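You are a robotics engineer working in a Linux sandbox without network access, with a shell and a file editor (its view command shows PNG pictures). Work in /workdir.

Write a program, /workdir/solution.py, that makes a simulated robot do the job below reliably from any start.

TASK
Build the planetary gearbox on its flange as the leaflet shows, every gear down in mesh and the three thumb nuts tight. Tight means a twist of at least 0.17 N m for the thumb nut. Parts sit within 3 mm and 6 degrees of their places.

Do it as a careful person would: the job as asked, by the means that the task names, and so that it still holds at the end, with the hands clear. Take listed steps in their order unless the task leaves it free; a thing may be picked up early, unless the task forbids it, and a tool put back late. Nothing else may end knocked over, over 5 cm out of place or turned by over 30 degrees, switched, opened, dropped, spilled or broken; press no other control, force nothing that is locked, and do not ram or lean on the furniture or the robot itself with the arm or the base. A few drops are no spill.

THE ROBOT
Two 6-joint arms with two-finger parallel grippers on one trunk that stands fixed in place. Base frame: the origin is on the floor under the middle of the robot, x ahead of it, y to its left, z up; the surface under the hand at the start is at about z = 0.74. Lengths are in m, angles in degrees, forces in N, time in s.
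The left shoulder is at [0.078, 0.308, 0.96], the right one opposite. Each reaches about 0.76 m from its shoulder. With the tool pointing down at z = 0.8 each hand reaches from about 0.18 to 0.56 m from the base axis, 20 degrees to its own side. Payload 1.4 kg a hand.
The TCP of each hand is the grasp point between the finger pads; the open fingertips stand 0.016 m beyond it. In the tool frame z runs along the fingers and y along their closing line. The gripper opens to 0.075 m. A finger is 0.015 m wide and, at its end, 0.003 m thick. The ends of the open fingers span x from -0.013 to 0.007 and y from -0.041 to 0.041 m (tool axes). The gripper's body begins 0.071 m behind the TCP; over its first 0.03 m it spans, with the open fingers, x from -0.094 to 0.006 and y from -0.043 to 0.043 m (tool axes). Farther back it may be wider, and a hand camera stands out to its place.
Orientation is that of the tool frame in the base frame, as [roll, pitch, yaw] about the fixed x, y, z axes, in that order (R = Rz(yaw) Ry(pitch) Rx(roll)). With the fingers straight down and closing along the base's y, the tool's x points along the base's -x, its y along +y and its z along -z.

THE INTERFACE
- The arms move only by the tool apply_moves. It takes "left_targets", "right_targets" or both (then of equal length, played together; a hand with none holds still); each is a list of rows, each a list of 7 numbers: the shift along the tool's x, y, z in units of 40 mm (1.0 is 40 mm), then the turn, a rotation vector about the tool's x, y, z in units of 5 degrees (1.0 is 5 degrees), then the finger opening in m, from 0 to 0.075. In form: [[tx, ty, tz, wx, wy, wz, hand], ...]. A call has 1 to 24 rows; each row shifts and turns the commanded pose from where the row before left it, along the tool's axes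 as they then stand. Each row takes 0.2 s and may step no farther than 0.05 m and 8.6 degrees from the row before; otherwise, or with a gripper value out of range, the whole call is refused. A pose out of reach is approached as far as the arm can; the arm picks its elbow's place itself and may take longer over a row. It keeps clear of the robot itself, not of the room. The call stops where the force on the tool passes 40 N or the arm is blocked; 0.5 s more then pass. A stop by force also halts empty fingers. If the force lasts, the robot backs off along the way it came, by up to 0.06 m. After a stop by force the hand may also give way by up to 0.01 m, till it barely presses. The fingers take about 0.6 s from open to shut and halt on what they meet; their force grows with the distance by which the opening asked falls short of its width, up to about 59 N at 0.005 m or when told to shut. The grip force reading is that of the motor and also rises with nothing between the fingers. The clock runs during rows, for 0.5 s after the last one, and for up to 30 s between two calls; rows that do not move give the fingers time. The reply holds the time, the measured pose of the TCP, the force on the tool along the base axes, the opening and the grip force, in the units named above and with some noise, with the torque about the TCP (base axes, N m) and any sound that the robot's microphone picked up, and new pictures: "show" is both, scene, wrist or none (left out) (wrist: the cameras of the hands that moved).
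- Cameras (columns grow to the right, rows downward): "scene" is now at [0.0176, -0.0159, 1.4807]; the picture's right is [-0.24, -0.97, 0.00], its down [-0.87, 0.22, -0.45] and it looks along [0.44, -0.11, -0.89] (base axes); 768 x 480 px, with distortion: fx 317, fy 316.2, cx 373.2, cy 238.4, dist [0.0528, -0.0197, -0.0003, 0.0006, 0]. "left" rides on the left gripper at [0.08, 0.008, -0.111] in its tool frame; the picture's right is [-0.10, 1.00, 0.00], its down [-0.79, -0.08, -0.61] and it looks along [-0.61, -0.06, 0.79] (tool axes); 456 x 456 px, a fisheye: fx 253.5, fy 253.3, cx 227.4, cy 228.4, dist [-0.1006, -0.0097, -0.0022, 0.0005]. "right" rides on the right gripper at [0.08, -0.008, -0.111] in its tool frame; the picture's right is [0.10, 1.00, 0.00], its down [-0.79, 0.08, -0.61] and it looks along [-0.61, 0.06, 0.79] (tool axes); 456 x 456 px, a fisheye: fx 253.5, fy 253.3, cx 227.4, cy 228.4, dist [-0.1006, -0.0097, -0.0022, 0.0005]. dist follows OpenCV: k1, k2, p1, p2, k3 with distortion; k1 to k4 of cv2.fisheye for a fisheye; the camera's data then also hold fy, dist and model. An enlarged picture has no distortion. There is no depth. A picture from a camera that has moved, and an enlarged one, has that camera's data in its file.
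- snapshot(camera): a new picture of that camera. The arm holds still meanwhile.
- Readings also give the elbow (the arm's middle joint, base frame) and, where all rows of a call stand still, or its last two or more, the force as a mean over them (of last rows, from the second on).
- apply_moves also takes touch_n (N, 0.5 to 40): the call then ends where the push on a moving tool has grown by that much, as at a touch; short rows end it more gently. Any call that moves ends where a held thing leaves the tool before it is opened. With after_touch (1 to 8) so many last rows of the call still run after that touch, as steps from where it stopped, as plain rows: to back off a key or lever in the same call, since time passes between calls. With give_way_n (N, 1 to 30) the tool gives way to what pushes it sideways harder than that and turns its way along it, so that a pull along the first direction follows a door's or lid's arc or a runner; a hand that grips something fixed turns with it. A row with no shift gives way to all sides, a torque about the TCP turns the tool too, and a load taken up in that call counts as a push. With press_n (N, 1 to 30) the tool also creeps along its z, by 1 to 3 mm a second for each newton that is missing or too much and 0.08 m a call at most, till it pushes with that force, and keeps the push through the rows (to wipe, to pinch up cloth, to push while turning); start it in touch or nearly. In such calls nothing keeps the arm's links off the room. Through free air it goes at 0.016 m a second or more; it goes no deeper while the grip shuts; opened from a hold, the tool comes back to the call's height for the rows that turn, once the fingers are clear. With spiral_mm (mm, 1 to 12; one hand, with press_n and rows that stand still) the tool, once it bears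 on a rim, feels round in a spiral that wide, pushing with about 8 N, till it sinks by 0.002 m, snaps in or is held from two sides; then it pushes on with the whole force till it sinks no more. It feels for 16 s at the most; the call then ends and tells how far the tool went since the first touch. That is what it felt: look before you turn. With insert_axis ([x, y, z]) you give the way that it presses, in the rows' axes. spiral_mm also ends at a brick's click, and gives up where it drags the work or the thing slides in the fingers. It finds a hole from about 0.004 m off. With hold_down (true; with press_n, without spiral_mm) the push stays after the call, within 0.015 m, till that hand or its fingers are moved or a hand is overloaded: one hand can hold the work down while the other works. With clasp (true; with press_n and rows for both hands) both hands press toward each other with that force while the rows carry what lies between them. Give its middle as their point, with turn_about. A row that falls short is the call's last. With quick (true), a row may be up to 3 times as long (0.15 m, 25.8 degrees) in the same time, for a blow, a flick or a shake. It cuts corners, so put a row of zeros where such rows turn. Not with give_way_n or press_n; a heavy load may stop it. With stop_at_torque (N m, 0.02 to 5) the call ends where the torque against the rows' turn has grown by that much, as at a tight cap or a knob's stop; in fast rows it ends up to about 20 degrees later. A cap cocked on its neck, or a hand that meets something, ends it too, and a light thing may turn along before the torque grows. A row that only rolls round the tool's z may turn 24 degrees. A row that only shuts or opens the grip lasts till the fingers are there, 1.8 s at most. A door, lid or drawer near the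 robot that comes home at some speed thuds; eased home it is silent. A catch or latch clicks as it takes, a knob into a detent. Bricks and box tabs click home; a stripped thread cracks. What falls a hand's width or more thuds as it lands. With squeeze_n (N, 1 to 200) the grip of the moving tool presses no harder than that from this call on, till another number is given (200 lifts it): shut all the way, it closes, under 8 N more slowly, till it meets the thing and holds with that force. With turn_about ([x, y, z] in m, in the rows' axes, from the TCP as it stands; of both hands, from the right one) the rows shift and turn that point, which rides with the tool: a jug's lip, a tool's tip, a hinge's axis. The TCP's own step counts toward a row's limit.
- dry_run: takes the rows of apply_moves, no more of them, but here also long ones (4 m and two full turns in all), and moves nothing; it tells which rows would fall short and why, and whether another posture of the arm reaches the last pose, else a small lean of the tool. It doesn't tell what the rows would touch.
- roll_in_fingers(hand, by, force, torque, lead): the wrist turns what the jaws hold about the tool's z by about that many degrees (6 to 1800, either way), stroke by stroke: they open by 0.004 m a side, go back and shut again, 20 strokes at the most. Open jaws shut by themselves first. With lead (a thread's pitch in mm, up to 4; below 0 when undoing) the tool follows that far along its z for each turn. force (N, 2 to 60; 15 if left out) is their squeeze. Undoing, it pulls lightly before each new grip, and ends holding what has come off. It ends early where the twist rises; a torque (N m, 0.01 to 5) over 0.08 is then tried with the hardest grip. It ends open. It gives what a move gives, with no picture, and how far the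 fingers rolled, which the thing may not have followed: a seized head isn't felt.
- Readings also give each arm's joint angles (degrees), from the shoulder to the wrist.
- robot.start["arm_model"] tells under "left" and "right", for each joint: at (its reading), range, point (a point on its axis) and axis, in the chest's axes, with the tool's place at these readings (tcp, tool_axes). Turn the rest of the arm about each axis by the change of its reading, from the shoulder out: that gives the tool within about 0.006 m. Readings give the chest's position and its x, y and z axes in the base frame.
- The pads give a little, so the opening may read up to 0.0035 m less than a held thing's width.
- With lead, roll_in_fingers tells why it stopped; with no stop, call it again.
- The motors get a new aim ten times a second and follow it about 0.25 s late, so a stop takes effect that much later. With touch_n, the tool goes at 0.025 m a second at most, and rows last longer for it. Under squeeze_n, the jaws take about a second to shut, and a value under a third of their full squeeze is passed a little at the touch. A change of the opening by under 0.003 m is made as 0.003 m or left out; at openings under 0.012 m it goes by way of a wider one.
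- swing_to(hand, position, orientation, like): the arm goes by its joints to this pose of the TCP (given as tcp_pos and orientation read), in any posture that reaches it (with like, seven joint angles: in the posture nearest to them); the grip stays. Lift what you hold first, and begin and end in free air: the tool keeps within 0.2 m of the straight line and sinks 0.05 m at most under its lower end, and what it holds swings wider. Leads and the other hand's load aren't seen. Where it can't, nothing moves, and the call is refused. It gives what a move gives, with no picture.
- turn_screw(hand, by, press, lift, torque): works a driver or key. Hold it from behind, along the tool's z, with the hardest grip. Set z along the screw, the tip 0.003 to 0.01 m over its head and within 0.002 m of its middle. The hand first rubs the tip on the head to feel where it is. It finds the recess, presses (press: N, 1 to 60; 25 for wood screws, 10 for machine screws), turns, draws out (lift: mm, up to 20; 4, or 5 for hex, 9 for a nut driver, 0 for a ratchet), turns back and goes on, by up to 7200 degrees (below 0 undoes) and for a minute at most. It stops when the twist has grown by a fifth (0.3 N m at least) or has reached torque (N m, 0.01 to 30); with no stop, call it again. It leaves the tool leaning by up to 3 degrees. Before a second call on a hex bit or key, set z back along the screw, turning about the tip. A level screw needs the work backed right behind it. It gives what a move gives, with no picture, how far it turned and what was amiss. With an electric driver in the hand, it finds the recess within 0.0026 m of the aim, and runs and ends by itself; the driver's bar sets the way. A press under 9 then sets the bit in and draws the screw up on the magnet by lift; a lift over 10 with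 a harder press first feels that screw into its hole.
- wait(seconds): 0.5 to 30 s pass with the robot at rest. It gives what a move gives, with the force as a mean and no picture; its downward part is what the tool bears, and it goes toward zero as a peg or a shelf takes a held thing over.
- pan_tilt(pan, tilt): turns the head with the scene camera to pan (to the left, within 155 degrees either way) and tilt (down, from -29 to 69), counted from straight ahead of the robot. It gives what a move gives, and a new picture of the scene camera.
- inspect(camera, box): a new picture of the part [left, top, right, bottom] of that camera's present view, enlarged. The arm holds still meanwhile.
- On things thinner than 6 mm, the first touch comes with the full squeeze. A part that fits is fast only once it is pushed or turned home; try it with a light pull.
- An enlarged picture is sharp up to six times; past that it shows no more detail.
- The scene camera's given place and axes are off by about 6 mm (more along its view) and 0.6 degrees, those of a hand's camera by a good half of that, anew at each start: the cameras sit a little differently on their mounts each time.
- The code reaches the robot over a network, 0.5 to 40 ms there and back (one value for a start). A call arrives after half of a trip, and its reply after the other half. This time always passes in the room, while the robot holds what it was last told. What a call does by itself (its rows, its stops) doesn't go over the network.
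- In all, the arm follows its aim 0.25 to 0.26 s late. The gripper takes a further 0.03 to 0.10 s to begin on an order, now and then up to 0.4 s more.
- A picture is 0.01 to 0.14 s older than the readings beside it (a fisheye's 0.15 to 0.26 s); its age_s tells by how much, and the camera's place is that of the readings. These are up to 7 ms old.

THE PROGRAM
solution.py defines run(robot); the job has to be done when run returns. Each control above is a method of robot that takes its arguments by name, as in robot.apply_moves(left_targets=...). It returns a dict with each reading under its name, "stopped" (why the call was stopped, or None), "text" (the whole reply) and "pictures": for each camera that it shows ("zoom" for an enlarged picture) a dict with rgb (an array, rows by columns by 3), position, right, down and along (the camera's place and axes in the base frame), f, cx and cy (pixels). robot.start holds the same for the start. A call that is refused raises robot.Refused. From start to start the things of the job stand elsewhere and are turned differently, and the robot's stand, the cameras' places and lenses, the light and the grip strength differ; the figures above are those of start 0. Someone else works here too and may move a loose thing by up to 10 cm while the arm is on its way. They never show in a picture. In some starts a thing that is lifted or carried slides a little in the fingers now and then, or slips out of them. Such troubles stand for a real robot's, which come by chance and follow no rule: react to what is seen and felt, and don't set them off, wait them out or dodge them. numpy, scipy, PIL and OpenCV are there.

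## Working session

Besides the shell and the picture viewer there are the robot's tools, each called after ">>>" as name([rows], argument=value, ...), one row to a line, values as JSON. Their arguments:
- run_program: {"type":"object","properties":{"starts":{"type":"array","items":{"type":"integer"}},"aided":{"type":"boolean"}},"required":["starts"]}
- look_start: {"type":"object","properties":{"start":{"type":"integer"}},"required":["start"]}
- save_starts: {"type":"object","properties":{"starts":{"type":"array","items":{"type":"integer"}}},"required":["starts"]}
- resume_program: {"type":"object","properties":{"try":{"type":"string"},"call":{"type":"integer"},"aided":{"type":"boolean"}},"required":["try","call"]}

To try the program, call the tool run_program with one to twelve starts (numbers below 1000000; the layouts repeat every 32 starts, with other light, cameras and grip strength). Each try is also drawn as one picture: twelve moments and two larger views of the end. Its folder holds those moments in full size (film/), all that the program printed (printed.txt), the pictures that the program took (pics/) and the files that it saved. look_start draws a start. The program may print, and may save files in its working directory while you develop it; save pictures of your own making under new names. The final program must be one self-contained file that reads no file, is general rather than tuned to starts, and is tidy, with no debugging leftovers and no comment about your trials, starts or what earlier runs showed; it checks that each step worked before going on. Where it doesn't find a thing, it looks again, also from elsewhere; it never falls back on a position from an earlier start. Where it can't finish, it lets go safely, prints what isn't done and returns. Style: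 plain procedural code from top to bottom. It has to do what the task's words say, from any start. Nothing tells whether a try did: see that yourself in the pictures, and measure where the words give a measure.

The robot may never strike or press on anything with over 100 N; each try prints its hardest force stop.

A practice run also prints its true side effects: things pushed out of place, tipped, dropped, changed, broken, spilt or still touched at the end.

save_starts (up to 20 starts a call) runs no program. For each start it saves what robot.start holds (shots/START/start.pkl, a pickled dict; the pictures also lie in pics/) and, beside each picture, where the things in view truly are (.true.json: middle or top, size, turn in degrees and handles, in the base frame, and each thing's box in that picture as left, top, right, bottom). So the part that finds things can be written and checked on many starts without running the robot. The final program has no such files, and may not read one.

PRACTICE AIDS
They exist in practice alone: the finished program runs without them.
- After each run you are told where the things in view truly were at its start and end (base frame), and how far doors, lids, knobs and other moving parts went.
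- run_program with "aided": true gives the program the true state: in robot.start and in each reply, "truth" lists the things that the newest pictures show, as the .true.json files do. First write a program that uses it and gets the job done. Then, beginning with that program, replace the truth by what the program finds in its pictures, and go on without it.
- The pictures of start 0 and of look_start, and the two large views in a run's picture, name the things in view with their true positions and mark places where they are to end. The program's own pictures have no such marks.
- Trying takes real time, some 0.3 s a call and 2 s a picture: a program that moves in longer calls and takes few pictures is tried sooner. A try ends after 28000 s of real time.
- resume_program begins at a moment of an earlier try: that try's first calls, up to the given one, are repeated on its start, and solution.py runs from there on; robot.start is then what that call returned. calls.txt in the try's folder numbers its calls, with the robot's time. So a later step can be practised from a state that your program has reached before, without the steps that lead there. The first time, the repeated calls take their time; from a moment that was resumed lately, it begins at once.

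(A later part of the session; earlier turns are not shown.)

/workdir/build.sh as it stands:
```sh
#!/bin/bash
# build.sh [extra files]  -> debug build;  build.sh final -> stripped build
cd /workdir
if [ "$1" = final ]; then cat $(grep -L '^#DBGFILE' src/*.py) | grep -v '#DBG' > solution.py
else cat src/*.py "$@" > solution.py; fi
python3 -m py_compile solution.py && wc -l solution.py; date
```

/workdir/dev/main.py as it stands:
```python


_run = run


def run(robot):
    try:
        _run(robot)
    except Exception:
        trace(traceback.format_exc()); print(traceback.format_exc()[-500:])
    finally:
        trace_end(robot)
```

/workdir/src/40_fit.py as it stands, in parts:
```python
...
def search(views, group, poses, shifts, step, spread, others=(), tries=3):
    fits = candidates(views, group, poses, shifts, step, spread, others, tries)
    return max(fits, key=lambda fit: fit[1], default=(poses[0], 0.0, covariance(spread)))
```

```bash
cd /workdir && cat src/60_plan.py; cat src/90_run.py
```

```text
# ---------------------------------------------------------------- keeping clear, and choosing grips and places

PAD = np.array([-0.5, 0.0, 16.0])
# The gripper's body, the wrist and the camera on its stalk, as boxes in the tool's frame with some room round them.
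HAND_BOXES = np.array([[(-100, -50, -101), (12, 50, -66)], [(-100, -55, -300), (15, 55, -101)],
                       [(8, -28, -148), (97, 28, -96)], [(80, -28, -148), (110, 28, -111)]], float)
CAMERA_CORNERS = [(x, y, z) for x, z in ((90, -103), (103.5, -121), (85, -137)) for y in (-22, 22)]
# For each kind: how far from its axis it is gripped, how high the fingertips are for building it in and for moving it, its width there.
GRIP = {"flange": (49, 27, 27, 5), "bush": (0, 12, 7, 38), "blue": (0, 19, 19, 58), "orange": (0, 17, 13, 58),
        "ring": (39.3, 15.5, 13, 9.5), "planet": (0, 10, 4, 26.3), "red": (0, 26, 26, 9.8), "cover": (0, 16.5, 16.5, 26),
        "nut": (0, 4.5, 3, 23.6)}
BUILDING_LEANS = (0, 8, 16)
MOVING_LEANS = (0, 10, 20, 28, 36, 42, 47, 51, 54)
# How far from upright a part may be let go and still come to stand.
LEEWAY = {"blue": 5, "orange": 14, "red": 22, "planet": 32, "bush": 38, "nut": 42, "ring": 42, "cover": 35}
work = {"spot": None, "setbacks": 0, "unsure": True, "lost": []}
dice = np.random.default_rng(0)


def corners_of(boxes):
    return np.array([(x, y, z) for low, high in boxes for x in (low[0], high[0]) for y in (low[1], high[1]) for z in (low[2], high[2])])


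def obstacles(p=None, skip=None):
    near = [apply(thing["T"], SHAPES[thing["kind"]]["skin"]) for thing in things if thing["where"] != "hand" and thing is not skip]
    points = np.vstack(near + [np.zeros((1, 3))])
    return points if p is None else points[norm(points[:, :2] - p[:2]) < np.clip(130 + 2 * (points[:, 2] - p[2]), 130, 350)]


def load_boxes(arm):
    if not arm["held"]:
        return np.zeros((0, 2, 3))
    points = apply(arm["hold"], SHAPES[arm["held"]["kind"]]["skin"])
    return np.array([[points.min(0), points.max(0)]])


def lowest(T, width, load=()):
    """How high above the table the lowest point of the hand and its load is."""
    fingers = [(x, side * width / 2, z) for z, back, front, _, _ in FINGER for x in (back, front) for side in (1, -1)]
    return apply(T, np.vstack([fingers, CAMERA_CORNERS, corners_of([*HAND_BOXES[:2], *load])]))[:, 2].min() - TABLE


def clearance(T, width, points, load=()):
    """How far the hand at T, opened to width, stays from the points."""
    if len(points) == 0:
        return 99.0
    P = apply(inverse(T), points)
    back, front, inner, outer = (np.interp(-P[:, 2], -FINGER[:, 0], FINGER[:, k]) for k in (1, 2, 3, 4))
    across = np.abs(P[:, 1]) - width / 2
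    gaps = np.stack([np.maximum(0.72 * (back - P[:, 0]), P[:, 0] - front), np.maximum(inner - across, across - outer),
                     np.maximum(P[:, 2] - 16, -70 - P[:, 2])], 1)
    return min(norm(gap.clip(0)).min() for gap in [gaps] + [np.maximum(low - P, P - high) for low, high in [*HAND_BOXES, *load]])


def raised(arm, T, height, pull, righted):
    """Joint angles for the pose T lifted that high above the table and about that far drawn in, or None."""
    way = bearing(arm, T[:3, 3])
    if righted:
        T = tool_pose(T[:3, 3], way + np.clip(wrap(heading_of(T) - way), -80 * DEG, 80 * DEG), 10 * DEG)
    lift = max(0, height - lowest(T, arm["grip"], load_boxes(arm))) * UP
    for inward in sorted(range(-60, 400, 20), key=lambda inward: abs(inward - pull - 5)):
        q = reachable(arm, shifted(T, lift - polar(min(inward, max(0, distance_from(arm, T[:3, 3]) - 280)), way)))
        if q is not None:
            return q
    return None


def route(arm, T, height, pull, climb, righted):
    """Joint angles to T by way of raised poses. It climbs to T from so far off."""
    here = tool_now(arm)
    way = difference(T, here) * [1, 1, 0, 1, 1, 1]
    ahead = [nudged(here, way * (1 - climb / norm(way[:2])))] if 0 < climb < norm(way[:2]) else []
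    stations = [raised(arm, U, height, pull, righted) for U in [here, *ahead, T] if height]
    if righted:
        stations = [raised(arm, here, height / 2, 0, False), *stations, raised(arm, T, height / 2, 0, False)]
    stations = [arm["now"]] + [q for q in stations if q is not None] + [reachable(arm, T)]
    if stations[-1] is None:
        raise RuntimeError("a pose is out of reach")
    return [q for a, b in zip(stations, stations[1:]) if np.abs(a - b).max() > 0.2 * DEG or b is stations[-1] for q in joint_path(arm, a, b)]


def clear_route(arm, T, width):
    """The lowest route to T that keeps well clear of everything, or else the roomiest that touches nothing."""
    points, load = obstacles(), load_boxes(arm)
    room_at = lambda U: min(clearance(U, width, points, load), lowest(U, width, load))
    least, options = min(room_at(tool_now(arm)), room_at(T)) - 2, []
    low_ways = [(height, 0, climb, False) for height in (50, 70) for climb in (140, 190, 240)] if arm["held"] and lowest(T, width, load) > 90 else []
    high_ways = [(height, pull, 0, righted) for righted in (False, True) for height, pull in ((75, 0), (135, 0), (135, 80), (160, 200))]
    for way in low_ways + [(0, 0, 0, False)] + high_ways:
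        path = route(arm, T, *way)
        poses = [true_pose(arm, (a + b) / 2) for a, b in zip(path, path[1:])] + [true_pose(arm, q) for q in path]
        away = np.array([min(norm(U[:3, 3] - T[:3, 3]), norm(U[:3, 3] - tool_now(arm)[:3, 3])) for U in poses])
        room = np.array([room_at(U) - 3 * (not clear_of_trunk(U)) for U in poses])
        spare = (room - np.minimum(min(least, 14) + 0.3 * away, 20)).min()
        if (room >= np.minimum(least + 0.05 * away, 2)).all():
            options.append((spare, path))
            if spare >= 0:
                break
    trace("   travel", arm["hand"], way, "spare", max([float(o[0]) for o in options], default=-99.0), T[:3, 3])  #DBG
    if not options:
        raise RuntimeError("no clear way was found")
    return max(options, key=lambda option: option[0])[1]


def travel(arm, T, grip=None, alone=True):
    """Takes the hand to T, with the other arm parked."""
    for other in arms.values():
        if alone and other is not arm:
            park(other)
    regain_aim(arm)
    path = clear_route(arm, T, arm["width"] if grip is None else grip)
    arm["parked"] = False
    stopped = drive(arm, path, grip)
    if stopped and (stopped != FELL_SHORT or norm((tool_now(arm) - T)[:3, 3]) > 20):
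        raise RuntimeError("the arm was stopped on its way")
    relax(arm)


def park(arm):
    """Swings an arm out to its side, away from the other one and out of the head's view."""
    if not arm["parked"]:
        if not things:
            drawn_in = tool_pose(out_from(arm, 230, bearing(arm, tool_now(arm)[:3, 3]), 990), heading_of(tool_now(arm)))
            drive(arm, joint_path(arm, arm["now"], reachable(arm, drawn_in)))
        travel(arm, tool_pose(out_from(arm, 240, arm["side"] * 65 * DEG, 960), arm["side"] * 65 * DEG), alone=False)
        arm["parked"] = True


def grips(kind, leans, building):
    """The tool's poses in a part's frame at which it can be gripped, each with its lean."""
    radius, height = GRIP[kind][0], GRIP[kind][1 if building else 2]
    for heading in (np.arange(15, 360, 30) if kind == "planet" else np.arange(5, 360, 10)) * DEG:
        ways = THIRDS if kind == "flange" else (heading + 90 * DEG, heading - 90 * DEG) if radius else (0,)
        for way in ways:
            for lean in np.array(leans) * DEG:
                tip = polar(radius, way, height + 7 * abs(np.sin(lean))) + polar(8 * np.sin(lean) ** 2, heading)
                yield tool_pose(tip, heading, lean) @ frame(-PAD), lean


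def all_grips(kind):
    """As grips, from all sides, for a part that does not stand. A planet can also be taken by its ends."""
    radius, middle, behind = GRIP[kind][0], np.mean(GRIP[kind][1:3]) + 4.5, frame((-2.5, 0, -12))
    for heading in (np.arange(15, 360, 30) if kind == "planet" else np.arange(5, 360, 10)) * DEG:
        for way in (heading + 90 * DEG, heading - 90 * DEG) if radius else (0,):
            for lean in np.arange(-170, 181, 10) * DEG:
                for height in middle + np.array([0, -2, 2, -4, 4] + [-7, 8, 12] * (kind == "red")):
                    yield tool_pose(polar(radius, way, height), heading, lean) @ behind
        for side in (1, -1) if kind == "planet" else ():
            yield upright(z=WAIST[kind], yaw=heading) @ frame(R=turn((side * 90 * DEG, 0, 0))) @ behind


def room_round(thing):
    return 6 if thing["where"] != "work" else 3.5 if tilt_of(thing["T"]) < 15 * DEG else 2.5


def width_at(kind, G):
    return HEIGHT[kind] if abs(G[2, 1]) > 0.9 else GRIP[kind][3]


def opening_for(kind, room, G=np.eye(4)):
    return min(OPEN, max(14, width_at(kind, G) + 2 * room))


def pose_cost(arm, T, width, points, known, brush=0):
    """How awkward a pose of the hand is; infinite where it is plainly out of reach, or would touch something before the last brush mm."""
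    wrist = apply(T, [-44, 0, -240])
    way = bearing(arm, wrist)
    stretch, twist = norm(wrist - out_from(arm, 20, way, arm["points"][1][2])), abs(wrap(heading_of(T) - way))
    if stretch > 545 or twist > 108 * DEG or distance_from(arm, T[:3, 3]) < 230:
        return np.inf
    key = (T[:3] * [200, 200, 200, 1]).round().tobytes()
    if key not in known:
        known[key] = clearance(shifted(T, (3.5 + brush) * UP), width, points) if lowest(T, width) > 1 else 0
    if known[key] < (0.8 if brush else 2.5):
        return np.inf
    return (max(0, stretch - 450) / 40) ** 2 + (twist / (70 * DEG)) ** 2 + (max(0, 9 - known[key]) / 3) ** 2


def lean_cost(lean, building):
    return (lean / ((14 if building else 30) * DEG)) ** 2 + (max(0, lean - 42 * DEG) / (7 * DEG)) ** 2


def can_work_at(arm, T, lift, slack=4):
    """Whether the arm reaches T and the pose lift above it, even if they turn out to lie slack farther off."""
    out = polar(slack, bearing(arm, T[:3, 3]))
    return all(reachable(arm, shifted(T, d), 4 * DEG) is not None for d in (out + lift * UP, out - 4 * UP, -out))


def whim():
    """A random extra cost, so that after repeated setbacks another way is tried."""
    return 8 * dice.random() * (work["setbacks"] > 1)


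def plan_transfer(thing, seats, leans, building, hands=HANDS, lift=30):
    """The best arm, grip and seat for taking a thing to one of the seats, given as (cost, pose), or None."""
    kind, options, known = thing["kind"], [], {}
    here = obstacles(thing["T"][:3, 3])
    there = {S[:3, 3].round().tobytes(): S[:3, 3] for _, S in seats}
    there = {key: obstacles(p, thing) for key, p in there.items()}
    for hand in hands:
        arm = arms[hand]
        for G, lean in grips(kind, leans, building):
            cost = pose_cost(arm, thing["T"] @ G, opening_for(kind, room_round(thing)), here, known) + lean_cost(lean, building)
            if cost < np.inf:
                options.append((cost + 0.5 * arm["parked"] + whim(), hand, G))
    plans = []
    for cost, hand, G in sorted(options, key=lambda option: option[0]):
        if plans and cost + min(extra for extra, _ in seats) > plans[0][0]:
            break
        arm, ends = arms[hand], []
        if not can_work_at(arm, thing["T"] @ G, 30):
            continue
        for extra, S in seats:
            if not plans or cost + extra < plans[0][0]:
                ends.append((cost + extra + pose_cost(arm, S @ G, opening_for(kind, 3.5), there[S[:3, 3].round().tobytes()], known), S))
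        for total, S in sorted(ends, key=lambda end: end[0])[:6]:
            if total < (plans[0][0] if plans else np.inf) and can_work_at(arm, S @ G, lift, 8 if building else 4):
                plans = [(total, arm, G, S)]
    return plans[0][1:] if plans else None


def plan_righting(thing, hands, brush):
    """As plan_transfer, for standing a part up at a free place, or else for laying it there with its top toward the arm."""
    kind, options, known = thing["kind"], [], {}
    here, leeway, lying = obstacles(thing["T"][:3, 3]), LEEWAY[kind] * DEG, 90 * DEG
    if kind in TIPPED and tilt_of(thing["T"]) < 140 * DEG:
        lying = TIPPED[kind] * DEG
    for G in all_grips(kind):
        T, width = thing["T"] @ G, opening_for(kind, room_round(thing), G)
        for hand in hands if T[2, 2] < -0.5 and abs(T[2, 1]) < 0.65 else ():
            cost = pose_cost(arms[hand], T, width, here, known, brush) + (T[2, 1] / 0.2) ** 2 + (T[2, 0] / 0.5) ** 2 + whim()
            for lean in np.arange(-40, 41, 10) * DEG if cost < np.inf else ():
                left = tilt_of(tool_pose(UP, 0, lean) @ inverse(G))
                extra = 2 * (left / leeway) ** 2 if left < leeway else 14 + abs(left - lying) / (2 * DEG)
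                if extra < 22:
                    options.append((cost + extra + (lean / (30 * DEG)) ** 2, hand, G, lean, left < leeway))
    places, best = [(cost, p, obstacles(p, thing)) for cost, p in free_places(thing)[:30]], (np.inf, None)
    for cost, hand, G, lean, will_stand in sorted(options, key=lambda option: option[0]):
        arm = arms[hand]
        if cost + 1 > best[0]:
            break
        for extra, p, there in places if can_work_at(arm, thing["T"] @ G, 12, 2) else ():
            for twist in np.arange(-90, 91, 30) * DEG if cost + extra < best[0] else ():
                S = resting_pose(kind, p, (tool_pose(p, bearing(arm, p) + twist, lean) @ inverse(G))[:3, :3])
                astray = 0 if will_stand else abs(wrap(np.arctan2(S[1, 2], S[0, 2]) - bearing(arm, p) - np.pi))
                total = cost + extra + astray / (30 * DEG) + pose_cost(arm, S @ G, opening_for(kind, 6), there, known)
                if total < best[0] and can_work_at(arm, S @ G, 30):
                    best = (total, (arm, G, S))
    return best[1]


def distance_to_way(P, a, b):
    """How far the points P lie, seen from above, from the line between a and b."""
    P, a, way = P[..., :2], a[:2], (b - a)[:2]
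    return norm(P - a - np.clip((P - a) @ way / max(way @ way, 1e-9), 0, 1)[..., None] * way)


def in_the_way(P):
    """For each loose thing, whether it would hinder bringing the flange to each of the points P and building there."""
    start = the("flange")[0]["T"][:3, 3]
    loose = [thing for thing in things if thing["where"] == "table" and thing["kind"] not in ("flange", "leaflet")]
    middles, sizes = np.array([middle_of(thing) for thing in loose]).reshape(-1, 3), np.array([SIZE[thing["kind"]] for thing in loose])
    return loose, np.array([distance_to_way(middles, start, p) < sizes + (78 if norm(p - start) > 1 else 0) for p in P])


def handy(p, spare=0):
    """Whether the gearbox can be built with its flange at p."""
    return room_to_edge(p) > 60 + spare and p[0] > 320 + spare and 290 + spare < distance_from(nearest_arm(p), p) < (410 if stack() else 400) - spare


def choose_work_spot():
    """A place for the flange where an upright hand reaches all of it, with few parts to move out of its way."""
    start = the("flange")[0]["T"][:3, 3]
    P = np.vstack([start, GRID[:200:5, 305:560:5].reshape(-1, 3)])
    near, far = np.sort([distance_from(arm, P) for arm in arms.values()], axis=0)
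    P, near, far = (x[(room_to_edge(P) > 85) & (P[:, 0] > 335) & (near > 300) & (near < 388)] for x in (P, near, far))
    loose, hinders = in_the_way(P)
    effort = np.array([1.0 if thing["kind"] in GRIP else 1e3 for thing in loose])
    cost = ((near - 355).clip(0) / 22) ** 2 + ((far - 420).clip(0) / 50) ** 2 + hinders @ effort + norm(P - start) / 150
    return P[(cost + whim() / 2 * dice.random(len(P))).argmin()]


def free_places(thing):
    """Free places on the table for a thing, as (cost, point), the cheaper the better it can be built in from there."""
    P, size = GRID[:270:7, 130:730:7].reshape(-1, 3), SIZE[thing["kind"]]
    room = np.minimum(room_to_edge(P) + 8, distance_to_way(P, the("flange")[0]["T"][:3, 3], work["spot"]) - 72) - size
    for other in things:
        if other["kind"] == "leaflet":
            x, y, _ = apply(inverse(other["T"]), P).T
            room = np.minimum(room, np.maximum(-x, np.abs(y) - 210) - 30 - size)
        elif other is not thing and other["where"] == "table":
            room = np.minimum(room, norm(P[:, :2] - middle_of(other)[:2]) - SIZE[other["kind"]] - size)
    away = np.array([distance_from(arm, P) for arm in builders(thing["moves"])])
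    cost = (((away - 420).clip(0) / 22) ** 2 + ((300 - away).clip(0) / 15) ** 2).min(0)
    cost += ((40 - room).clip(0) / 10) ** 2 + ((110 - room_to_edge(P)).clip(0) / 40) ** 2 + norm(P - thing["T"][:3, 3]) / 300
    places = []
    for k in np.argsort(np.where(room > 16, cost, np.inf))[:(room > 16).sum()]:
        if all(norm(P[k] - p) > 45 for _, p in places) and len(places) < 60:
            places.append((cost[k], P[k]))
    return places


def builders(moves=0):
    """The arms that are near enough to the work spot to build in a part that has been moved so often."""
    nearest, other = sorted(arms.values(), key=lambda arm: distance_from(arm, work["spot"]))
    return [nearest, other] if distance_from(other, work["spot"]) < 465 and moves < 1 else [nearest]


# ---------------------------------------------------------------- the job

TROUBLES = (RuntimeError, ValueError, LookupError, cv2.error)


def survey(robot):
    """Finds all loose things anew with the head's camera, from up to three sides."""
    for arm in arms.values():
        park(arm)
        arm["landmark"] = None
    before = [thing for thing in things if stands(thing) and thing["kind"] not in ("flange", "leaflet")]
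    things[:] = [thing for thing in things if not any(thing is old for old in before)]
    flange_seen = False
    for pan, tilt in ((0, 58), (12, 52), (-12, 64)):
        flange_seen |= read_survey(survey_views(robot, pan, tilt))
        if flange_seen and not any(missing(kind) for kind in GRIP):
            break
    trace("SURVEY", flange_seen, "missing", {kind: missing(kind) for kind in COUNT if missing(kind)}, "lying", [(t["kind"], int(tilt_of(t["T"]) / DEG)) for t in things if tilt_of(t["T"]) > 0.1])  #DBG
    for old in before:
        same = [thing for thing in the(old["kind"]) if stands(thing) and norm((thing["T"] - old["T"])[:2, 3]) < 14]
        if same:
            same[0].update(old, T=upright(*old["T"][:3, 3], yaw_of(same[0]["T"])))
        elif missing(old["kind"]) and not taken(old["kind"], old["T"][:3, 3]):
            things.append(old)
    if not the("flange"):
        raise RuntimeError("the flange was not found")


def calibrate(arm):
    """Learns how the camera sits on the hand, then the arm's errors from looking at the flange from several sides."""
    flange = the("flange")[0]
    for aside in (0, 20, -20):
        travel(arm, tool_pose(out_from(arm, 330, arm["side"] * aside * DEG, 930), 0))
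        if calibrate_mount(arm):
            break
    for heading, lean, height, back in ((0, 10, 905, 60), (0, 38, 900, 60), (65, 0, 890, 70), (0, 0, 890, 80), (-65, 0, 890, 70), (-20, 22, 920, 90)):
        if look_from(arm, middle_of(flange), heading, lean, height, back):
            locate(arm, flange)
    arm["calibrated"] = True


def prepare_work_spot():
    """Does one piece of bringing the flange to where it can be built on. Returns whether it is there."""
    flange = the("flange")[0]
    p = flange["T"][:3, 3].copy()
    if work["spot"] is None:
        work["spot"] = choose_work_spot()
        trace("SPOT", work["spot"])  #DBG
    for thing in things:
        if thing["where"] == "work" and thing["kind"] != next_kind():
            shift_thing(thing)
            return False
    if handy(p) and (stack() or norm(work["spot"] - p) < 45):
        work["spot"] = p
        return True
    loose, hinders = in_the_way([work["spot"]])
    for thing, hinder in zip(loose, hinders[0]):
        if hinder and thing["kind"] in GRIP:
            shift_thing(thing)
            return False
    draw_flange()
    if norm(flange["T"][:3, 3] - p) < 6:
        work["spot"] = None
        raise RuntimeError("the flange would not come nearer")
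    return False


def free_hands():
    """Lifts the hands off whatever they were at, and puts down what they hold."""
    for arm in arms.values():
        if not arm["parked"]:
            regain_aim(arm)
            if arm["held"] and arm["width"] < EMPTY:
                forget(arm["held"])
            if not arm["held"] and arm["grip"] == 0:
                # Even shut fingers have room for a stud between them, and would lift the flange by it.
                set_grip(arm, np.clip(arm["width"] + 8, 14, OPEN))
            rise(arm, max(0, STUD_TOP + 12 - lowest(tool_now(arm), arm["width"], load_boxes(arm))))
            if arm["held"]:
                set_aside(arm)


def left_to_do():
    return ([f"build in the {kind}" for kind in STEPS[len(stack()):]]
            + ["tighten a nut"] * (COUNT["nut"] - sum(bool(nut.get("tight")) for nut in the("nut", "stack"))))


def do_next_piece(robot):
    if work["unsure"]:
        free_hands()
        find_again(robot)
        work["unsure"] = False
    checkpoint(robot)  #DBG
    if prepare_work_spot():
        if next_kind():
            build_next()
        else:
            screw_down(next(nut for nut in the("nut", "stack") if not nut.get("tight")))


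def run(robot):
    robot = Counting(robot)  #DBG
    things.clear()
    scene.update(lift=0.0, edges=None, spots={}, empty=[])
    work.update(spot=None, setbacks=0, unsure=True, lost=[])
    for hand in HANDS:
        if "STATE" in globals(): restore(robot, STATE); robot.calls = STATE_CALL; break  #DBG
        set_up_arm(robot, hand)
    for _ in range(150):
        count = len(left_to_do())
        if count == 0 or work["setbacks"] > 10:
            break
        try:
            do_next_piece(robot)
            work["setbacks"] *= len(left_to_do()) == count
        except (*TROUBLES, robot.Refused) as trouble:
            print("Setback:", trouble)
            trace("SETBACK", trouble, [line.split(", in ")[-1].split()[0] for line in traceback.format_exc().splitlines() if ", in " in line]); trace_end(robot)  #DBG
            work.update(setbacks=work["setbacks"] + 1, unsure=True)
    for _ in range(3):
        try:
            free_hands()
            for arm in arms.values():
                park(arm)
            break
        except (*TROUBLES, robot.Refused) as trouble:
            print("Setback:", trouble)
    print("Not done: " + ", ".join(left_to_do()) + "." if left_to_do() else "The gearbox is built and its nuts are tight.")
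```

```bash
cd /workdir && cat src/80_build.py; ls runs/033_start22/pics | sed -n '1,2000p' | grep png | tail -110 | head -40 | tr '\n' ' '
```

```text
# ---------------------------------------------------------------- building the gearbox

STEPS = ["bush", "blue", "ring"] + ["planet"] * 3 + ["orange", "ring"] + ["planet"] * 3 + ["red", "cover"] + ["nut"] * 3
# The height of a part's underside above the table at home in the first stage (a nut's at the thread), and how deep it goes in.
HOME = {"bush": 10.4, "blue": 6.0, "ring": 20.0, "planet": 36.0, "orange": 38.0, "red": 62.0, "cover": 72.0, "nut": 92.0}
DEPTH = {"bush": 9.6, "blue": 22.0, "planet": 16.0, "orange": 16.0, "red": 18.0}
TURNS_FREELY = ("bush", "blue", "nut")
ORANGE_TEETH = 15 * DEG


def next_kind():
    return (STEPS + [None])[len(stack())]


def top_carrier():
    carriers = the("blue", "stack") + the("orange", "stack")
    return carriers[-1] if carriers else None


def meshed_planet(carrier, ring, third):
    """The pose of a planet on one of a carrier's pins with its teeth in the gaps of a ring's."""
    way, gap = yaw_of(carrier) + third, yaw_of(ring)
    return upright(*apply(carrier, polar(PIN_RADIUS, third))[:2], ring[2, 3] + HOME["planet"] - HOME["ring"], 3 * gap - 2 * way)


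def seats_for(kind):
    """All poses in which the next part of this kind is at home, and how far above them it first meets the work."""
    F, rings = the("flange")[0]["T"], the("ring", "stack")
    centre = shifted(F, HOME[kind] * UP)
    if kind == "planet":
        taken_pins = [planet["third"] for planet in the("planet", "stack") if planet["carrier"] is top_carrier()]
        homes = [meshed_planet(top_carrier()["T"], rings[-1]["T"], third) for third in THIRDS if third not in taken_pins]
    elif kind in ("orange", "red"):
        teeth = 4 * yaw_of(top_carrier()["T"]) - 3 * yaw_of(rings[-1]["T"]) + 15 * DEG - ORANGE_TEETH * (kind == "orange")
        homes = [upright(*top_carrier()["T"][:2, 3], centre[2, 3], teeth)]
    elif kind == "nut":
        studs = [centre @ frame(polar(STUD_RADIUS, third)) for third in THIRDS]
        homes = [S for S in studs if all(norm((S - nut["T"])[:2, 3]) > 20 for nut in the("nut", "stack"))]
    elif kind == "blue":
        homes = [upright(*the("bush")[0]["T"][:2, 3], centre[2, 3])]
    else:
        homes = [shifted(centre, STAGE_HEIGHT * len(rings) * (kind == "ring") * UP)]
    step = 10 if kind in TURNS_FREELY else 120 if kind in ("ring", "cover") else 30
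    seats = [S @ upright(yaw=yaw * DEG) for S in homes for yaw in range(0, 360, step)]
    return seats, DEPTH.get(kind, TABLE + STUD_TOP - seats[0][2, 3])


def nearest_seat(kind, T):
    seats, depth = seats_for(kind)
    S = min(seats, key=lambda S: norm((S - T)[:2, 3]) + abs(wrap(yaw_of(S) - yaw_of(T))) / DEG / 10)
    return (upright(*S[:3, 3], yaw_of(T)) if kind in TURNS_FREELY else S), depth


def see_work(arm, view=None):
    """Measures the flange and how the top carrier stands. Returns the view, and what takes the model's frame to the hand's."""
    flange = the("flange")[0]
    view = locate(arm, flange, 4 if arm["landmark"] is flange else 10, view) or locate(arm, flange, 30)
    if view is None:
        raise RuntimeError("the flange is not where it was")
    local = view["seen at"] @ inverse(flange["T"])
    carrier = top_carrier()
    if carrier and not the("cover", "stack"):
        planets = [planet for planet in the("planet", "stack") if planet["carrier"] is carrier]
        others = [(SHAPES[thing["kind"]], local @ thing["T"]) for thing in [flange] + stack() if not any(thing is own for own in [carrier] + planets)]
        group = [(SHAPES[carrier["kind"]], np.eye(4))] + [(HUB, inverse(carrier["T"]) @ planet["T"]) for planet in planets]
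        poses = spun(local @ carrier["T"], 24 * DEG, 2 * DEG)
        fit, support, _ = search([view], group, poses, disc_of_shifts(1, 0.7), 0.8, allowed(0.5, 0.3, 0.4, 1.5), others, 2)
        trace("   carrier", support, difference(inverse(local) @ fit, carrier["T"]) / SC)  #DBG
        trace_fit(view, group, fit, others, support)  #DBG
        if support > 0.4:
            fit = inverse(local) @ fit
            carrier["T"] = upright(*fit[:2, 3], carrier["T"][2, 3], yaw_of(fit))
            for planet in planets:
                planet["T"] = meshed_planet(carrier["T"], the("ring", "stack")[-1]["T"], planet["third"])
    return view, local


def aim_at_seat(arm, near):
    """Looks at the work and the held part. Returns the tool's pose with that part at home, the seat, and its depth."""
    thing = arm["held"]
    if not check_hold(arm):
        raise RuntimeError(f"the {thing['kind']} can't be made out in the fingers")
    local = see_work(arm)[1]
    S, depth = nearest_seat(thing["kind"], near)
    return local @ S @ inverse(arm["hold"]), S, depth


def over_work(arm, T):
    """The pose T raised till the hand and its load clear the studs, and drawn in if the arm can't get that high."""
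    lift = max(0, STUD_TOP + 16 - lowest(T, arm["width"], load_boxes(arm))) * UP
    for inward in range(0, 100, 10):
        U = shifted(T, lift - polar(inward, bearing(arm, T[:3, 3])))
        if reachable(arm, U) is not None:
            return U
    raise RuntimeError("the work is out of reach")


def line_up(arm, S, offset):
    """Brings the held part just over its seat, so that turning the shoulder alone takes it in. Returns as aim_at_seat."""
    T, S, depth = aim_at_seat(arm, S)
    underside = arm["hold"][:3, 3]
    for _ in range(4):
        entry = shifted(T, depth * UP + offset)
        q = joints_for(arm, entry, arm["now"])
        if q is None:
            raise RuntimeError("the work is out of reach")
        hover = true_pose(arm, q - np.eye(6)[1] * 5.5 / distance_from(arm, entry[:3, 3]))
        miss = difference(hover, tool_now(arm))
        if norm(miss[:2]) > 3 or abs(miss[2]) > 3 or norm(miss[3:]) > 2 * DEG:
            if miss[2] < -25:
                go_straight(arm, shifted(hover, -miss[2] * 0.8 * UP), 8, hold=0)
            if not go_straight(arm, hover, 7):
                raise RuntimeError("the hand could not get down to the work")
            relax(arm)
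            T, S, depth = aim_at_seat(arm, S)
        elif settle(arm, entry, underside, allowed(0.45, 0.45, 0.9, 0.45 if arm["held"]["kind"] in ("ring", "cover") else 1.5), 1) > 2:
            T, S, depth = aim_at_seat(arm, S)
        else:
            break
    return T, S, depth


def dip(arm, T):
    """Turns the shoulder alone till the tool would be as low as T."""
    drop = (tool_now(arm)[2, 3] - T[2, 3]) / -jacobian(arm, arm["now"])[2, 1]
    aims = [leading_aim(arm, arm["now"] + np.eye(6)[1] * drop * share, np.eye(6)[1]) for share in (0.2, 0.5, 0.8, 1, 1, 1)]
    if send(arm, aims):
        raise RuntimeError("the hand was stopped on its way down")


def note_built(thing, S):
    thing["T"], thing["where"] = S, "stack"
    if thing["kind"] == "planet":
        thing["carrier"] = top_carrier()
        thing["third"] = min(THIRDS, key=lambda third: norm((apply(top_carrier()["T"], polar(PIN_RADIUS, third)) - S[:3, 3])[:2]))
    things[:] = [other for other in things if other is not thing] + [thing]


def fit_in(arm, S):
    """Puts the held part on its seat and lets go."""
    kind = arm["held"]["kind"]
    travel(arm, over_work(arm, S @ inverse(arm["hold"])))
    felt = np.zeros(3)
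    for offset in [np.zeros(3)] * 3 + [polar(0.8, way * DEG) for way in (0, 180, 90, 270)]:
        T, S, depth = line_up(arm, S, felt + offset)
        sight = (tool_now(arm) @ arm["mount"])[:3, 3] - (T @ arm["hold"])[:3, 3] - depth * UP
        dip(arm, shifted(T, (depth - 3) * UP))
        trace("   dipped", float(tool_now(arm)[2, 3] - T[2, 3] - depth), difference(tool_now(arm) @ arm["hold"], T @ arm["hold"]) / SC)  #DBG
        left = lower(arm, T, 7 if depth < 25 else 12, (0.5 if kind in ("ring", "cover") else 2.5) * DEG, depth)
        trace("FIT", kind, "left", float(left), "of", float(depth))  #DBG
        if left < (4.5 if kind in ("bush", "planet", "orange", "red") else 2.5):
            break
        if abs(left - depth) < 3.5:
            # Pictures misjudge mostly the distance along the line of sight, and the height of the touch shows by how much.
            felt = sight / sight[2] * np.clip(left - depth + 0.2, -1.5, 1.8)
        relax(arm)
        go_straight(arm, shifted(T, (depth + 6) * UP), 6)
        relax(arm)
    else:
        raise RuntimeError(f"the {kind} would not go in")
    relax(arm)
    thing = let_go(arm, "work", 3.5)
    note_built(thing, S)
    go_straight(arm, shifted(T, 8 * UP), 5, hold=0)
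    go_straight(arm, over_work(arm, T), 10)
    relax(arm)
    return thing


def check_seated(arm, thing):
    """Makes sure that a part that was just built in is down on its seat."""
    view, local = see_work(arm)
    kind = thing["kind"]
    others = [(SHAPES[other["kind"]], local @ other["T"]) for other in the("flange") + stack() if other is not thing]
    poses = spun(local @ thing["T"], {"blue": 20, "orange": 16, "planet": 10, "red": 15}.get(kind, 0) * DEG, 4 * DEG)
    T, support, _ = search([view], group_of(thing), poses, disc_of_shifts(2.5, 1.2, np.arange(-3, 20.0, 1.5)), 1.2, allowed(1, 5, 1.5, 3), others)
    off = difference(inverse(local) @ T, thing["T"])
    trace("SEATED", kind, "sup", support, off / SC)  #DBG
    trace_fit(view, group_of(thing), T, others, support, "seated")  #DBG
    if support < LEAST_SUPPORT - 0.12:
        lose(thing, "is not in its place")
    if off[2] > 4.5:
        thing["T"], thing["where"] = inverse(local) @ T, "work"
        raise RuntimeError(f"the {kind} is not down in its place")
    thing["T"] = nudged(thing["T"], off * [1, 1, 0, 0, 0, kind in PERIOD])


def plan_building(kind, parts, hands=HANDS):
    seats, depth = seats_for(kind)
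    for thing in parts:
        leans = BUILDING_LEANS if stands(thing) else (-16, -8) + BUILDING_LEANS
        plan = plan_transfer(thing, [(0, S) for S in seats], leans, True, hands, depth + 14)
        if plan:
            return (thing, *plan)
    return None


def build_next():
    """Does one piece of the next step: builds its part in, or else moves it to where that can be done."""
    kind = next_kind()
    parts = the(kind, "work") or sorted(the(kind, "table"), key=lambda thing: min(distance_from(arm, thing["T"][:3, 3]) for arm in builders()))
    if not parts:
        raise RuntimeError(f"no {kind} was found")
    plan = plan_building(kind, parts)
    if plan:
        thing, arm, G, _ = plan
        look_first(arm, thing, G)
        plan = plan_building(kind, [thing], [arm["hand"]])
        parts = [thing]
    if not plan or (whim() > 6.5 and stands(parts[0])):
        return shift_thing(parts[0])
    thing, arm, G, S = plan
    trace("BUILD", len(stack()), kind, arm["hand"], thing["T"][:2, 3], "lean", tilt_of(G @ frame(R=POINTING_DOWN)) / DEG, "twist", wrap(heading_of(S @ G) - bearing(arm, S[:3, 3])) / DEG)  #DBG
    take(arm, thing, G)
    check_seated(arm, fit_in(arm, S))
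543_zoom.png 547_zoom.png 548_zoom.png 559_zoom.png 568_zoom.png 572_zoom.png 582_zoom.png 586_zoom.png 587_zoom.png 592_zoom.png 593_zoom.png 599_zoom.png 600_zoom.png 609_zoom.png 610_zoom.png 625_zoom.png 630_zoom.png 634_zoom.png 642_zoom.png 646_zoom.png 647_zoom.png 651_zoom.png 652_zoom.png 656_zoom.png 657_zoom.png 660_zoom.png 661_zoom.png 664_zoom.png 665_zoom.png 674_zoom.png 675_zoom.png 678_zoom.png 679_zoom.png 682_zoom.png 683_zoom.png 693_zoom.png 694_zoom.png 697_zoom.png 698_zoom.png 711_zoom.png 
```

```bash
cd /workdir && ./build.sh dev/main.py && cat dev/l.sh && cat src/05_dbg.py | head -120
```

```text
2610 solution.py
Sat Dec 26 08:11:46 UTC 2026
#!/bin/bash
# l.sh RUN START... : short log
r=$1; shift
for s in "$@"; do echo == $s; grep -E "${P:-BUILD|SHIFT|FIT|SEATED|stuck [3-9]|SPOT|DRAW|SCREW|SETBACK|SURVEY|HUNT|FOUND|Error|SLIPPED|STOP}" /workdir/runs/${r}_start$s/log.txt | grep -vE 'held thing left|SURVEY True missing \{\} lying \[\]|time limit' | sed -E "s/\['run', ('do_next_piece', )+/[/; s/'//g; s/ +/ /g; s/([0-9]{2})\.[0-9]*/\1/g" | cut -c1-${W:-150}; done
#DBGFILE
import pickle, time, traceback
LOG = []
TXT = []
CUR = {"tag": "", "pic": 0, "truth": None}


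def trace(*a):
    t = max([x.get("t", 0) for x in arms.values()] + [0])
    TXT.append("%6.1f p%-3d " % (t, CUR["pic"]) + " ".join(
        np.array2string(x, precision=2, suppress_small=True, max_line_width=300) if isinstance(x, np.ndarray)
        else "%.2f" % x if isinstance(x, float) else str(x) for x in a))


def trace_move(arm, piece, reply):
    LOG.append(dict(kind="move", tag=CUR["tag"], hand=arm["hand"], t=reply["t"], path=np.array(piece), q=arm["q"].copy(), width=arm["width"], grip=arm["grip"],
                    force=arm["force"], moment=arm["moment"], stopped=reply["stopped"]))
    extra = [k for k in reply if "sound" in k or "heard" in k]
    if reply["stopped"] or extra:
        trace("STOP/SOUND", arm["hand"], reply["stopped"], [(k, reply[k]) for k in extra])


def trace_picture(camera, reply, **more):
    CUR["pic"] += 1
    CUR["truth"] = reply.get("truth")
    LOG.append(dict(kind="pic", tag=CUR["tag"], camera=camera, n=CUR["pic"], truth=reply.get("truth"),
                    q={h: a["q"].copy() for h, a in arms.items()}, aim={h: a["aim"].copy() for h, a in arms.items()}, errors={h: a["errors"].copy() for h, a in arms.items()}, mount={h: a["mount"] for h, a in arms.items()}, tool={h: tool_now(a) for h, a in arms.items()}, width={h: a["width"] for h, a in arms.items()}, **more))


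def trace_end(robot):
    pickle.dump(dict(log=LOG, start={k: v for k, v in robot.start.items()}), open("log.pkl", "wb"))
    open("log.txt", "w").write("\n".join(TXT) + "\n")


SC = np.array([1, 1, 1, np.pi / 180, np.pi / 180, np.pi / 180])


def trace_fit(view, group, T, others, support, note=""):
    P, D = visible_edges(view, group, T, others)
    kinds = lambda items: [s.get("kind") for s, *_ in items]
    LOG.append(dict(kind="fit", tag=CUR["tag"], n=view.get("number"), pixels=project(view, apply(T, P)).astype(np.float32), support=support, note=note, T=T, pose=view["pose"],
                    group=list(zip(kinds(group), [p for _, p in group])), others=list(zip(kinds(others), [p for _, p in others])),
                    blockers=list(zip(kinds(view["blockers"]), [b[1] for b in view["blockers"]]))))


class Counting:
    def __init__(self, robot):
        self.robot, self.calls, self.start, self.Refused = robot, 0, robot.start, robot.Refused

    def __getattr__(self, name):
        def call(**options):
            self.calls += 1
            return getattr(self.robot, name)(**options)
        return call


def checkpoint(robot):
    state = dict(arms={h: {k: v for k, v in a.items() if k != "robot"} for h, a in arms.items()}, things=things, scene=scene, work=work)
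    for a in state["arms"].values():
        a["lens"] = dict(a["lens"], image=np.zeros((456, 456, 0)))
    pickle.dump(state, open("state_%04d.pkl" % robot.calls, "wb"))
    trace("CHECKPOINT", robot.calls, "built", len(stack()))
    trace_end(robot)


def restore(robot, blob):
    import base64, zlib
    state = pickle.loads(zlib.decompress(base64.b64decode(blob)))
    arms.update({h: dict(a, robot=robot) for h, a in state["arms"].items()})
    things[:] = state["things"]
    scene.update(state["scene"])
    work.update(state["work"])
```

>>> run_program(starts=[22], aided=true)

```text
start 22: the program ran to its end; ended at 2240 s after 1405 calls; force stops 0; side effects: none; picture: runs/034_start22/film.png
truly, at the start (base frame, m): gearbox flange middle [0.429, -0.022, 0.791], turned -102.0 degrees; bronze bush middle [0.382, 0.169, 0.749], turned 27.0 degrees; blue output carrier middle [0.414, 0.359, 0.763], turned 87.0 degrees; orange sun carrier middle [0.305, -0.28, 0.76], turned 151.0 degrees; ring gear middle [0.55, 0.215, 0.753], turned -87.0 degrees; planet gear middle [0.282, 0.279, 0.749], turned -146.0 degrees; planet gear middle [0.429, 0.088, 0.749], turned -171.0 degrees; planet gear middle [0.506, 0.113, 0.749], turned 75.0 degrees; ring gear middle [0.427, -0.237, 0.753], turned 109.0 degrees; planet gear middle [0.61, -0.371, 0.749], turned -17.0 degrees; planet gear middle [0.221, -0.23, 0.749], turned 47.0 degrees; planet gear middle [0.506, -0.361, 0.749], turned 117.0 degrees; red sun gear middle [0.252, -0.156, 0.764], turned -128.0 degrees; gearbox cover middle [0.276, -0.01, 0.753], turned -75.0 degrees; thumb nut middle [0.483, -0.468, 0.746], turned 158.0 degrees; thumb nut middle [0.312, -0.134, 0.746], turned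 -71.0 degrees
truly, at the end (base frame, m): gearbox flange middle [0.358, -0.063, 0.791], turned -150.0 degrees; bronze bush middle [0.358, -0.063, 0.759], turned -23.0 degrees; blue output carrier middle [0.357, -0.063, 0.769], turned 7.0 degrees; orange sun carrier middle [0.358, -0.062, 0.798], turned -151.0 degrees; ring gear middle [0.361, -0.068, 0.799], turned -150.0 degrees; planet gear middle [0.334, -0.062, 0.811], turned 119.0 degrees; planet gear middle [0.38, -0.072, 0.785], turned 132.0 degrees; planet gear middle [0.338, -0.077, 0.785], turned 44.0 degrees; ring gear middle [0.36, -0.068, 0.773], turned -150.0 degrees; planet gear middle [0.369, -0.083, 0.811], turned 63.0 degrees; planet gear middle [0.37, -0.041, 0.811], turned 153.0 degrees; planet gear middle [0.354, -0.039, 0.785], turned 169.0 degrees; red sun gear middle [0.357, -0.062, 0.826], turned -125.0 degrees; gearbox cover middle [0.36, -0.068, 0.825], turned -150.0 degrees; thumb nut middle [0.382, -0.02, 0.833], turned -177.0 degrees; thumb nut middle [0.309, -0.062, 0.833], turned -63.0 degrees
Setback: the ring is not where it was
The gearbox is built and its nuts are tight.
```

```bash
cd /workdir; P='BUILD|SHIFT|SETBACK|STOP|SPOT' dev/l.sh 034 22; python3 - <<'E'
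import json,glob,re,numpy as np
fs=sorted(glob.glob('/workdir/runs/033_start22/pics/*.json'),key=lambda f:int(re.search(r'(\d+)_',f.split('/')[-1]).group(1)))
for f in fs:
    n=int(re.search(r'(\d+)_',f.split('/')[-1]).group(1))
    if 600<n<745:
        d=json.load(open(f)); print(f.split('/')[-1], np.round(d['position'],3), np.round(d['along'],2))
E
ls runs/033_start22/film
```

```text
== 22
 113 p23 SPOT [340 -40 740]
 118 p24 SHIFT cover right [277 -11] to [ 344 -418] lean 0.00 tilt 0.00 to 0.00
 208 p34 BUILD 0 bush left [388 168] lean 0.00 twist -13
 267 p48 BUILD 1 blue left [419 361] lean 0.00 twist -15
 347 p63 SETBACK the ring is not where it was [build_next, look_first, find_loose, lose]
 382 p73 BUILD 2 ring right [ 478 -285] lean 8.00 twist 28
 453 p81 BUILD 3 planet right [ 515 -362] lean 8.00 twist -12
 521 p91 BUILD 4 planet left [436 88] lean 8.00 twist -38
 577 p105 BUILD 5 planet left [513 113 ] lean 8.00 twist -7.02
 656 p115 BUILD 6 orange right [ 314 -282] lean 0.00 twist 19
 728 p125 BUILD 7 ring left [551 216 ] lean 16 twist -3.42
 802 p139 BUILD 8 planet left [290 279] lean 8.00 twist 10
 878 p151 SHIFT planet left [ 229 -234 ] to [ 343 -206] lean 40 tilt 0.00 to 10
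 916 p152 STOP fell short [ 0.05 -1.74 3.4 -3.93 0.08 -0.47] [ 66 69 35 64 50 -73]
 962 p156 BUILD 9 planet right [ 346 -207] lean 8.00 twist 11
1013 p164 SHIFT planet right [ 621 -371] to [ 484 -306] lean 28 tilt 0.00 to 0.00
1055 p169 BUILD 10 planet right [ 488 -307] lean 0.00 twist 43
1113 p179 BUILD 11 red right [ 261 -158] lean 0.00 twist 10
1163 p187 BUILD 12 cover right [ 345 -419] lean 0.00 twist -21
1234 p195 BUILD 13 nut left [ 321 -136] lean 8.00 twist 1.20
1296 p205 BUILD 14 nut right [ 439 -368] lean 0.00 twist -3.81
1348 p215 BUILD 15 nut right [ 495 -471] lean 8.00 twist -3.93
609_zoom.json [0.383 0.05  0.96 ] [ 0.05 -0.85 -0.52]
610_zoom.json [0.383 0.05  0.96 ] [ 0.05 -0.85 -0.52]
625_zoom.json [0.384 0.05  0.956] [ 0.05 -0.85 -0.53]
630_zoom.json [0.249 0.181 0.907] [ 0.24  0.68 -0.69]
634_zoom.json [0.201 0.303 0.89 ] [ 0.63 -0.18 -0.76]
642_zoom.json [0.2   0.302 0.901] [ 0.64 -0.19 -0.75]
646_zoom.json [ 0.237 -0.066  1.001] [ 0.63 -0.05 -0.77]
647_zoom.json [ 0.237 -0.066  1.001] [ 0.63 -0.05 -0.77]
651_zoom.json [ 0.238 -0.067  0.962] [ 0.64 -0.07 -0.76]
652_zoom.json [ 0.238 -0.067  0.962] [ 0.65 -0.07 -0.76]
656_zoom.json [ 0.239 -0.074  0.962] [ 0.64 -0.04 -0.77]
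657_zoom.json [ 0.239 -0.074  0.962] [ 0.64 -0.04 -0.77]
660_zoom.json [ 0.238 -0.064  0.958] [ 0.64 -0.07 -0.77]
661_zoom.json [ 0.238 -0.064  0.958] [ 0.64 -0.07 -0.77]
664_zoom.json [ 0.238 -0.076  0.96 ] [ 0.64  0.01 -0.77]
665_zoom.json [ 0.238 -0.076  0.96 ] [ 0.64  0.01 -0.77]
674_zoom.json [ 0.239 -0.081  0.964] [ 0.64 -0.02 -0.77]
675_zoom.json [ 0.239 -0.081  0.964] [ 0.64 -0.02 -0.77]
678_zoom.json [ 0.239 -0.088  0.963] [ 0.63  0.08 -0.77]
679_zoom.json [ 0.239 -0.088  0.963] [ 0.63  0.08 -0.77]
682_zoom.json [ 0.239 -0.063  0.962] [ 0.65 -0.08 -0.76]
683_zoom.json [ 0.239 -0.063  0.962] [ 0.65 -0.08 -0.76]
693_zoom.json [ 0.238 -0.062  0.963] [ 0.64 -0.07 -0.77]
694_zoom.json [ 0.238 -0.062  0.963] [ 0.64 -0.07 -0.77]
697_zoom.json [ 0.24  -0.058  0.962] [ 0.64 -0.1  -0.76]
698_zoom.json [ 0.24  -0.058  0.962] [ 0.64 -0.1  -0.76]
711_zoom.json [ 0.239 -0.062  0.986] [ 0.63 -0.05 -0.77]
724_scene.json [0.026 0.    1.487] [ 0.53  0.   -0.85]
725_zoom.json [0.026 0.    1.487] [ 0.53  0.   -0.85]
726_zoom.json [0.026 0.    1.487] [ 0.53  0.   -0.85]
727_zoom.json [0.026 0.    1.487] [ 0.53  0.   -0.85]
728_zoom.json [0.026 0.    1.487] [ 0.53  0.   -0.85]
729_zoom.json [0.026 0.    1.487] [ 0.53  0.   -0.85]
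730_zoom.json [0.026 0.    1.487] [ 0.53  0.   -0.85]
742_scene.json [0.026 0.    1.487] [ 0.53  0.   -0.85]
743_zoom.json [0.026 0.    1.487] [ 0.53  0.   -0.85]
744_zoom.json [0.026 0.    1.487] [ 0.53  0.   -0.85]
00_0s.png
01_45s.png
02_89s.png
03_146s.png
04_236s.png
05_368s.png
06_575s.png
07_710s.png
08_875s.png
09_988s.png
10_1108s.png
11_1227s.png
```

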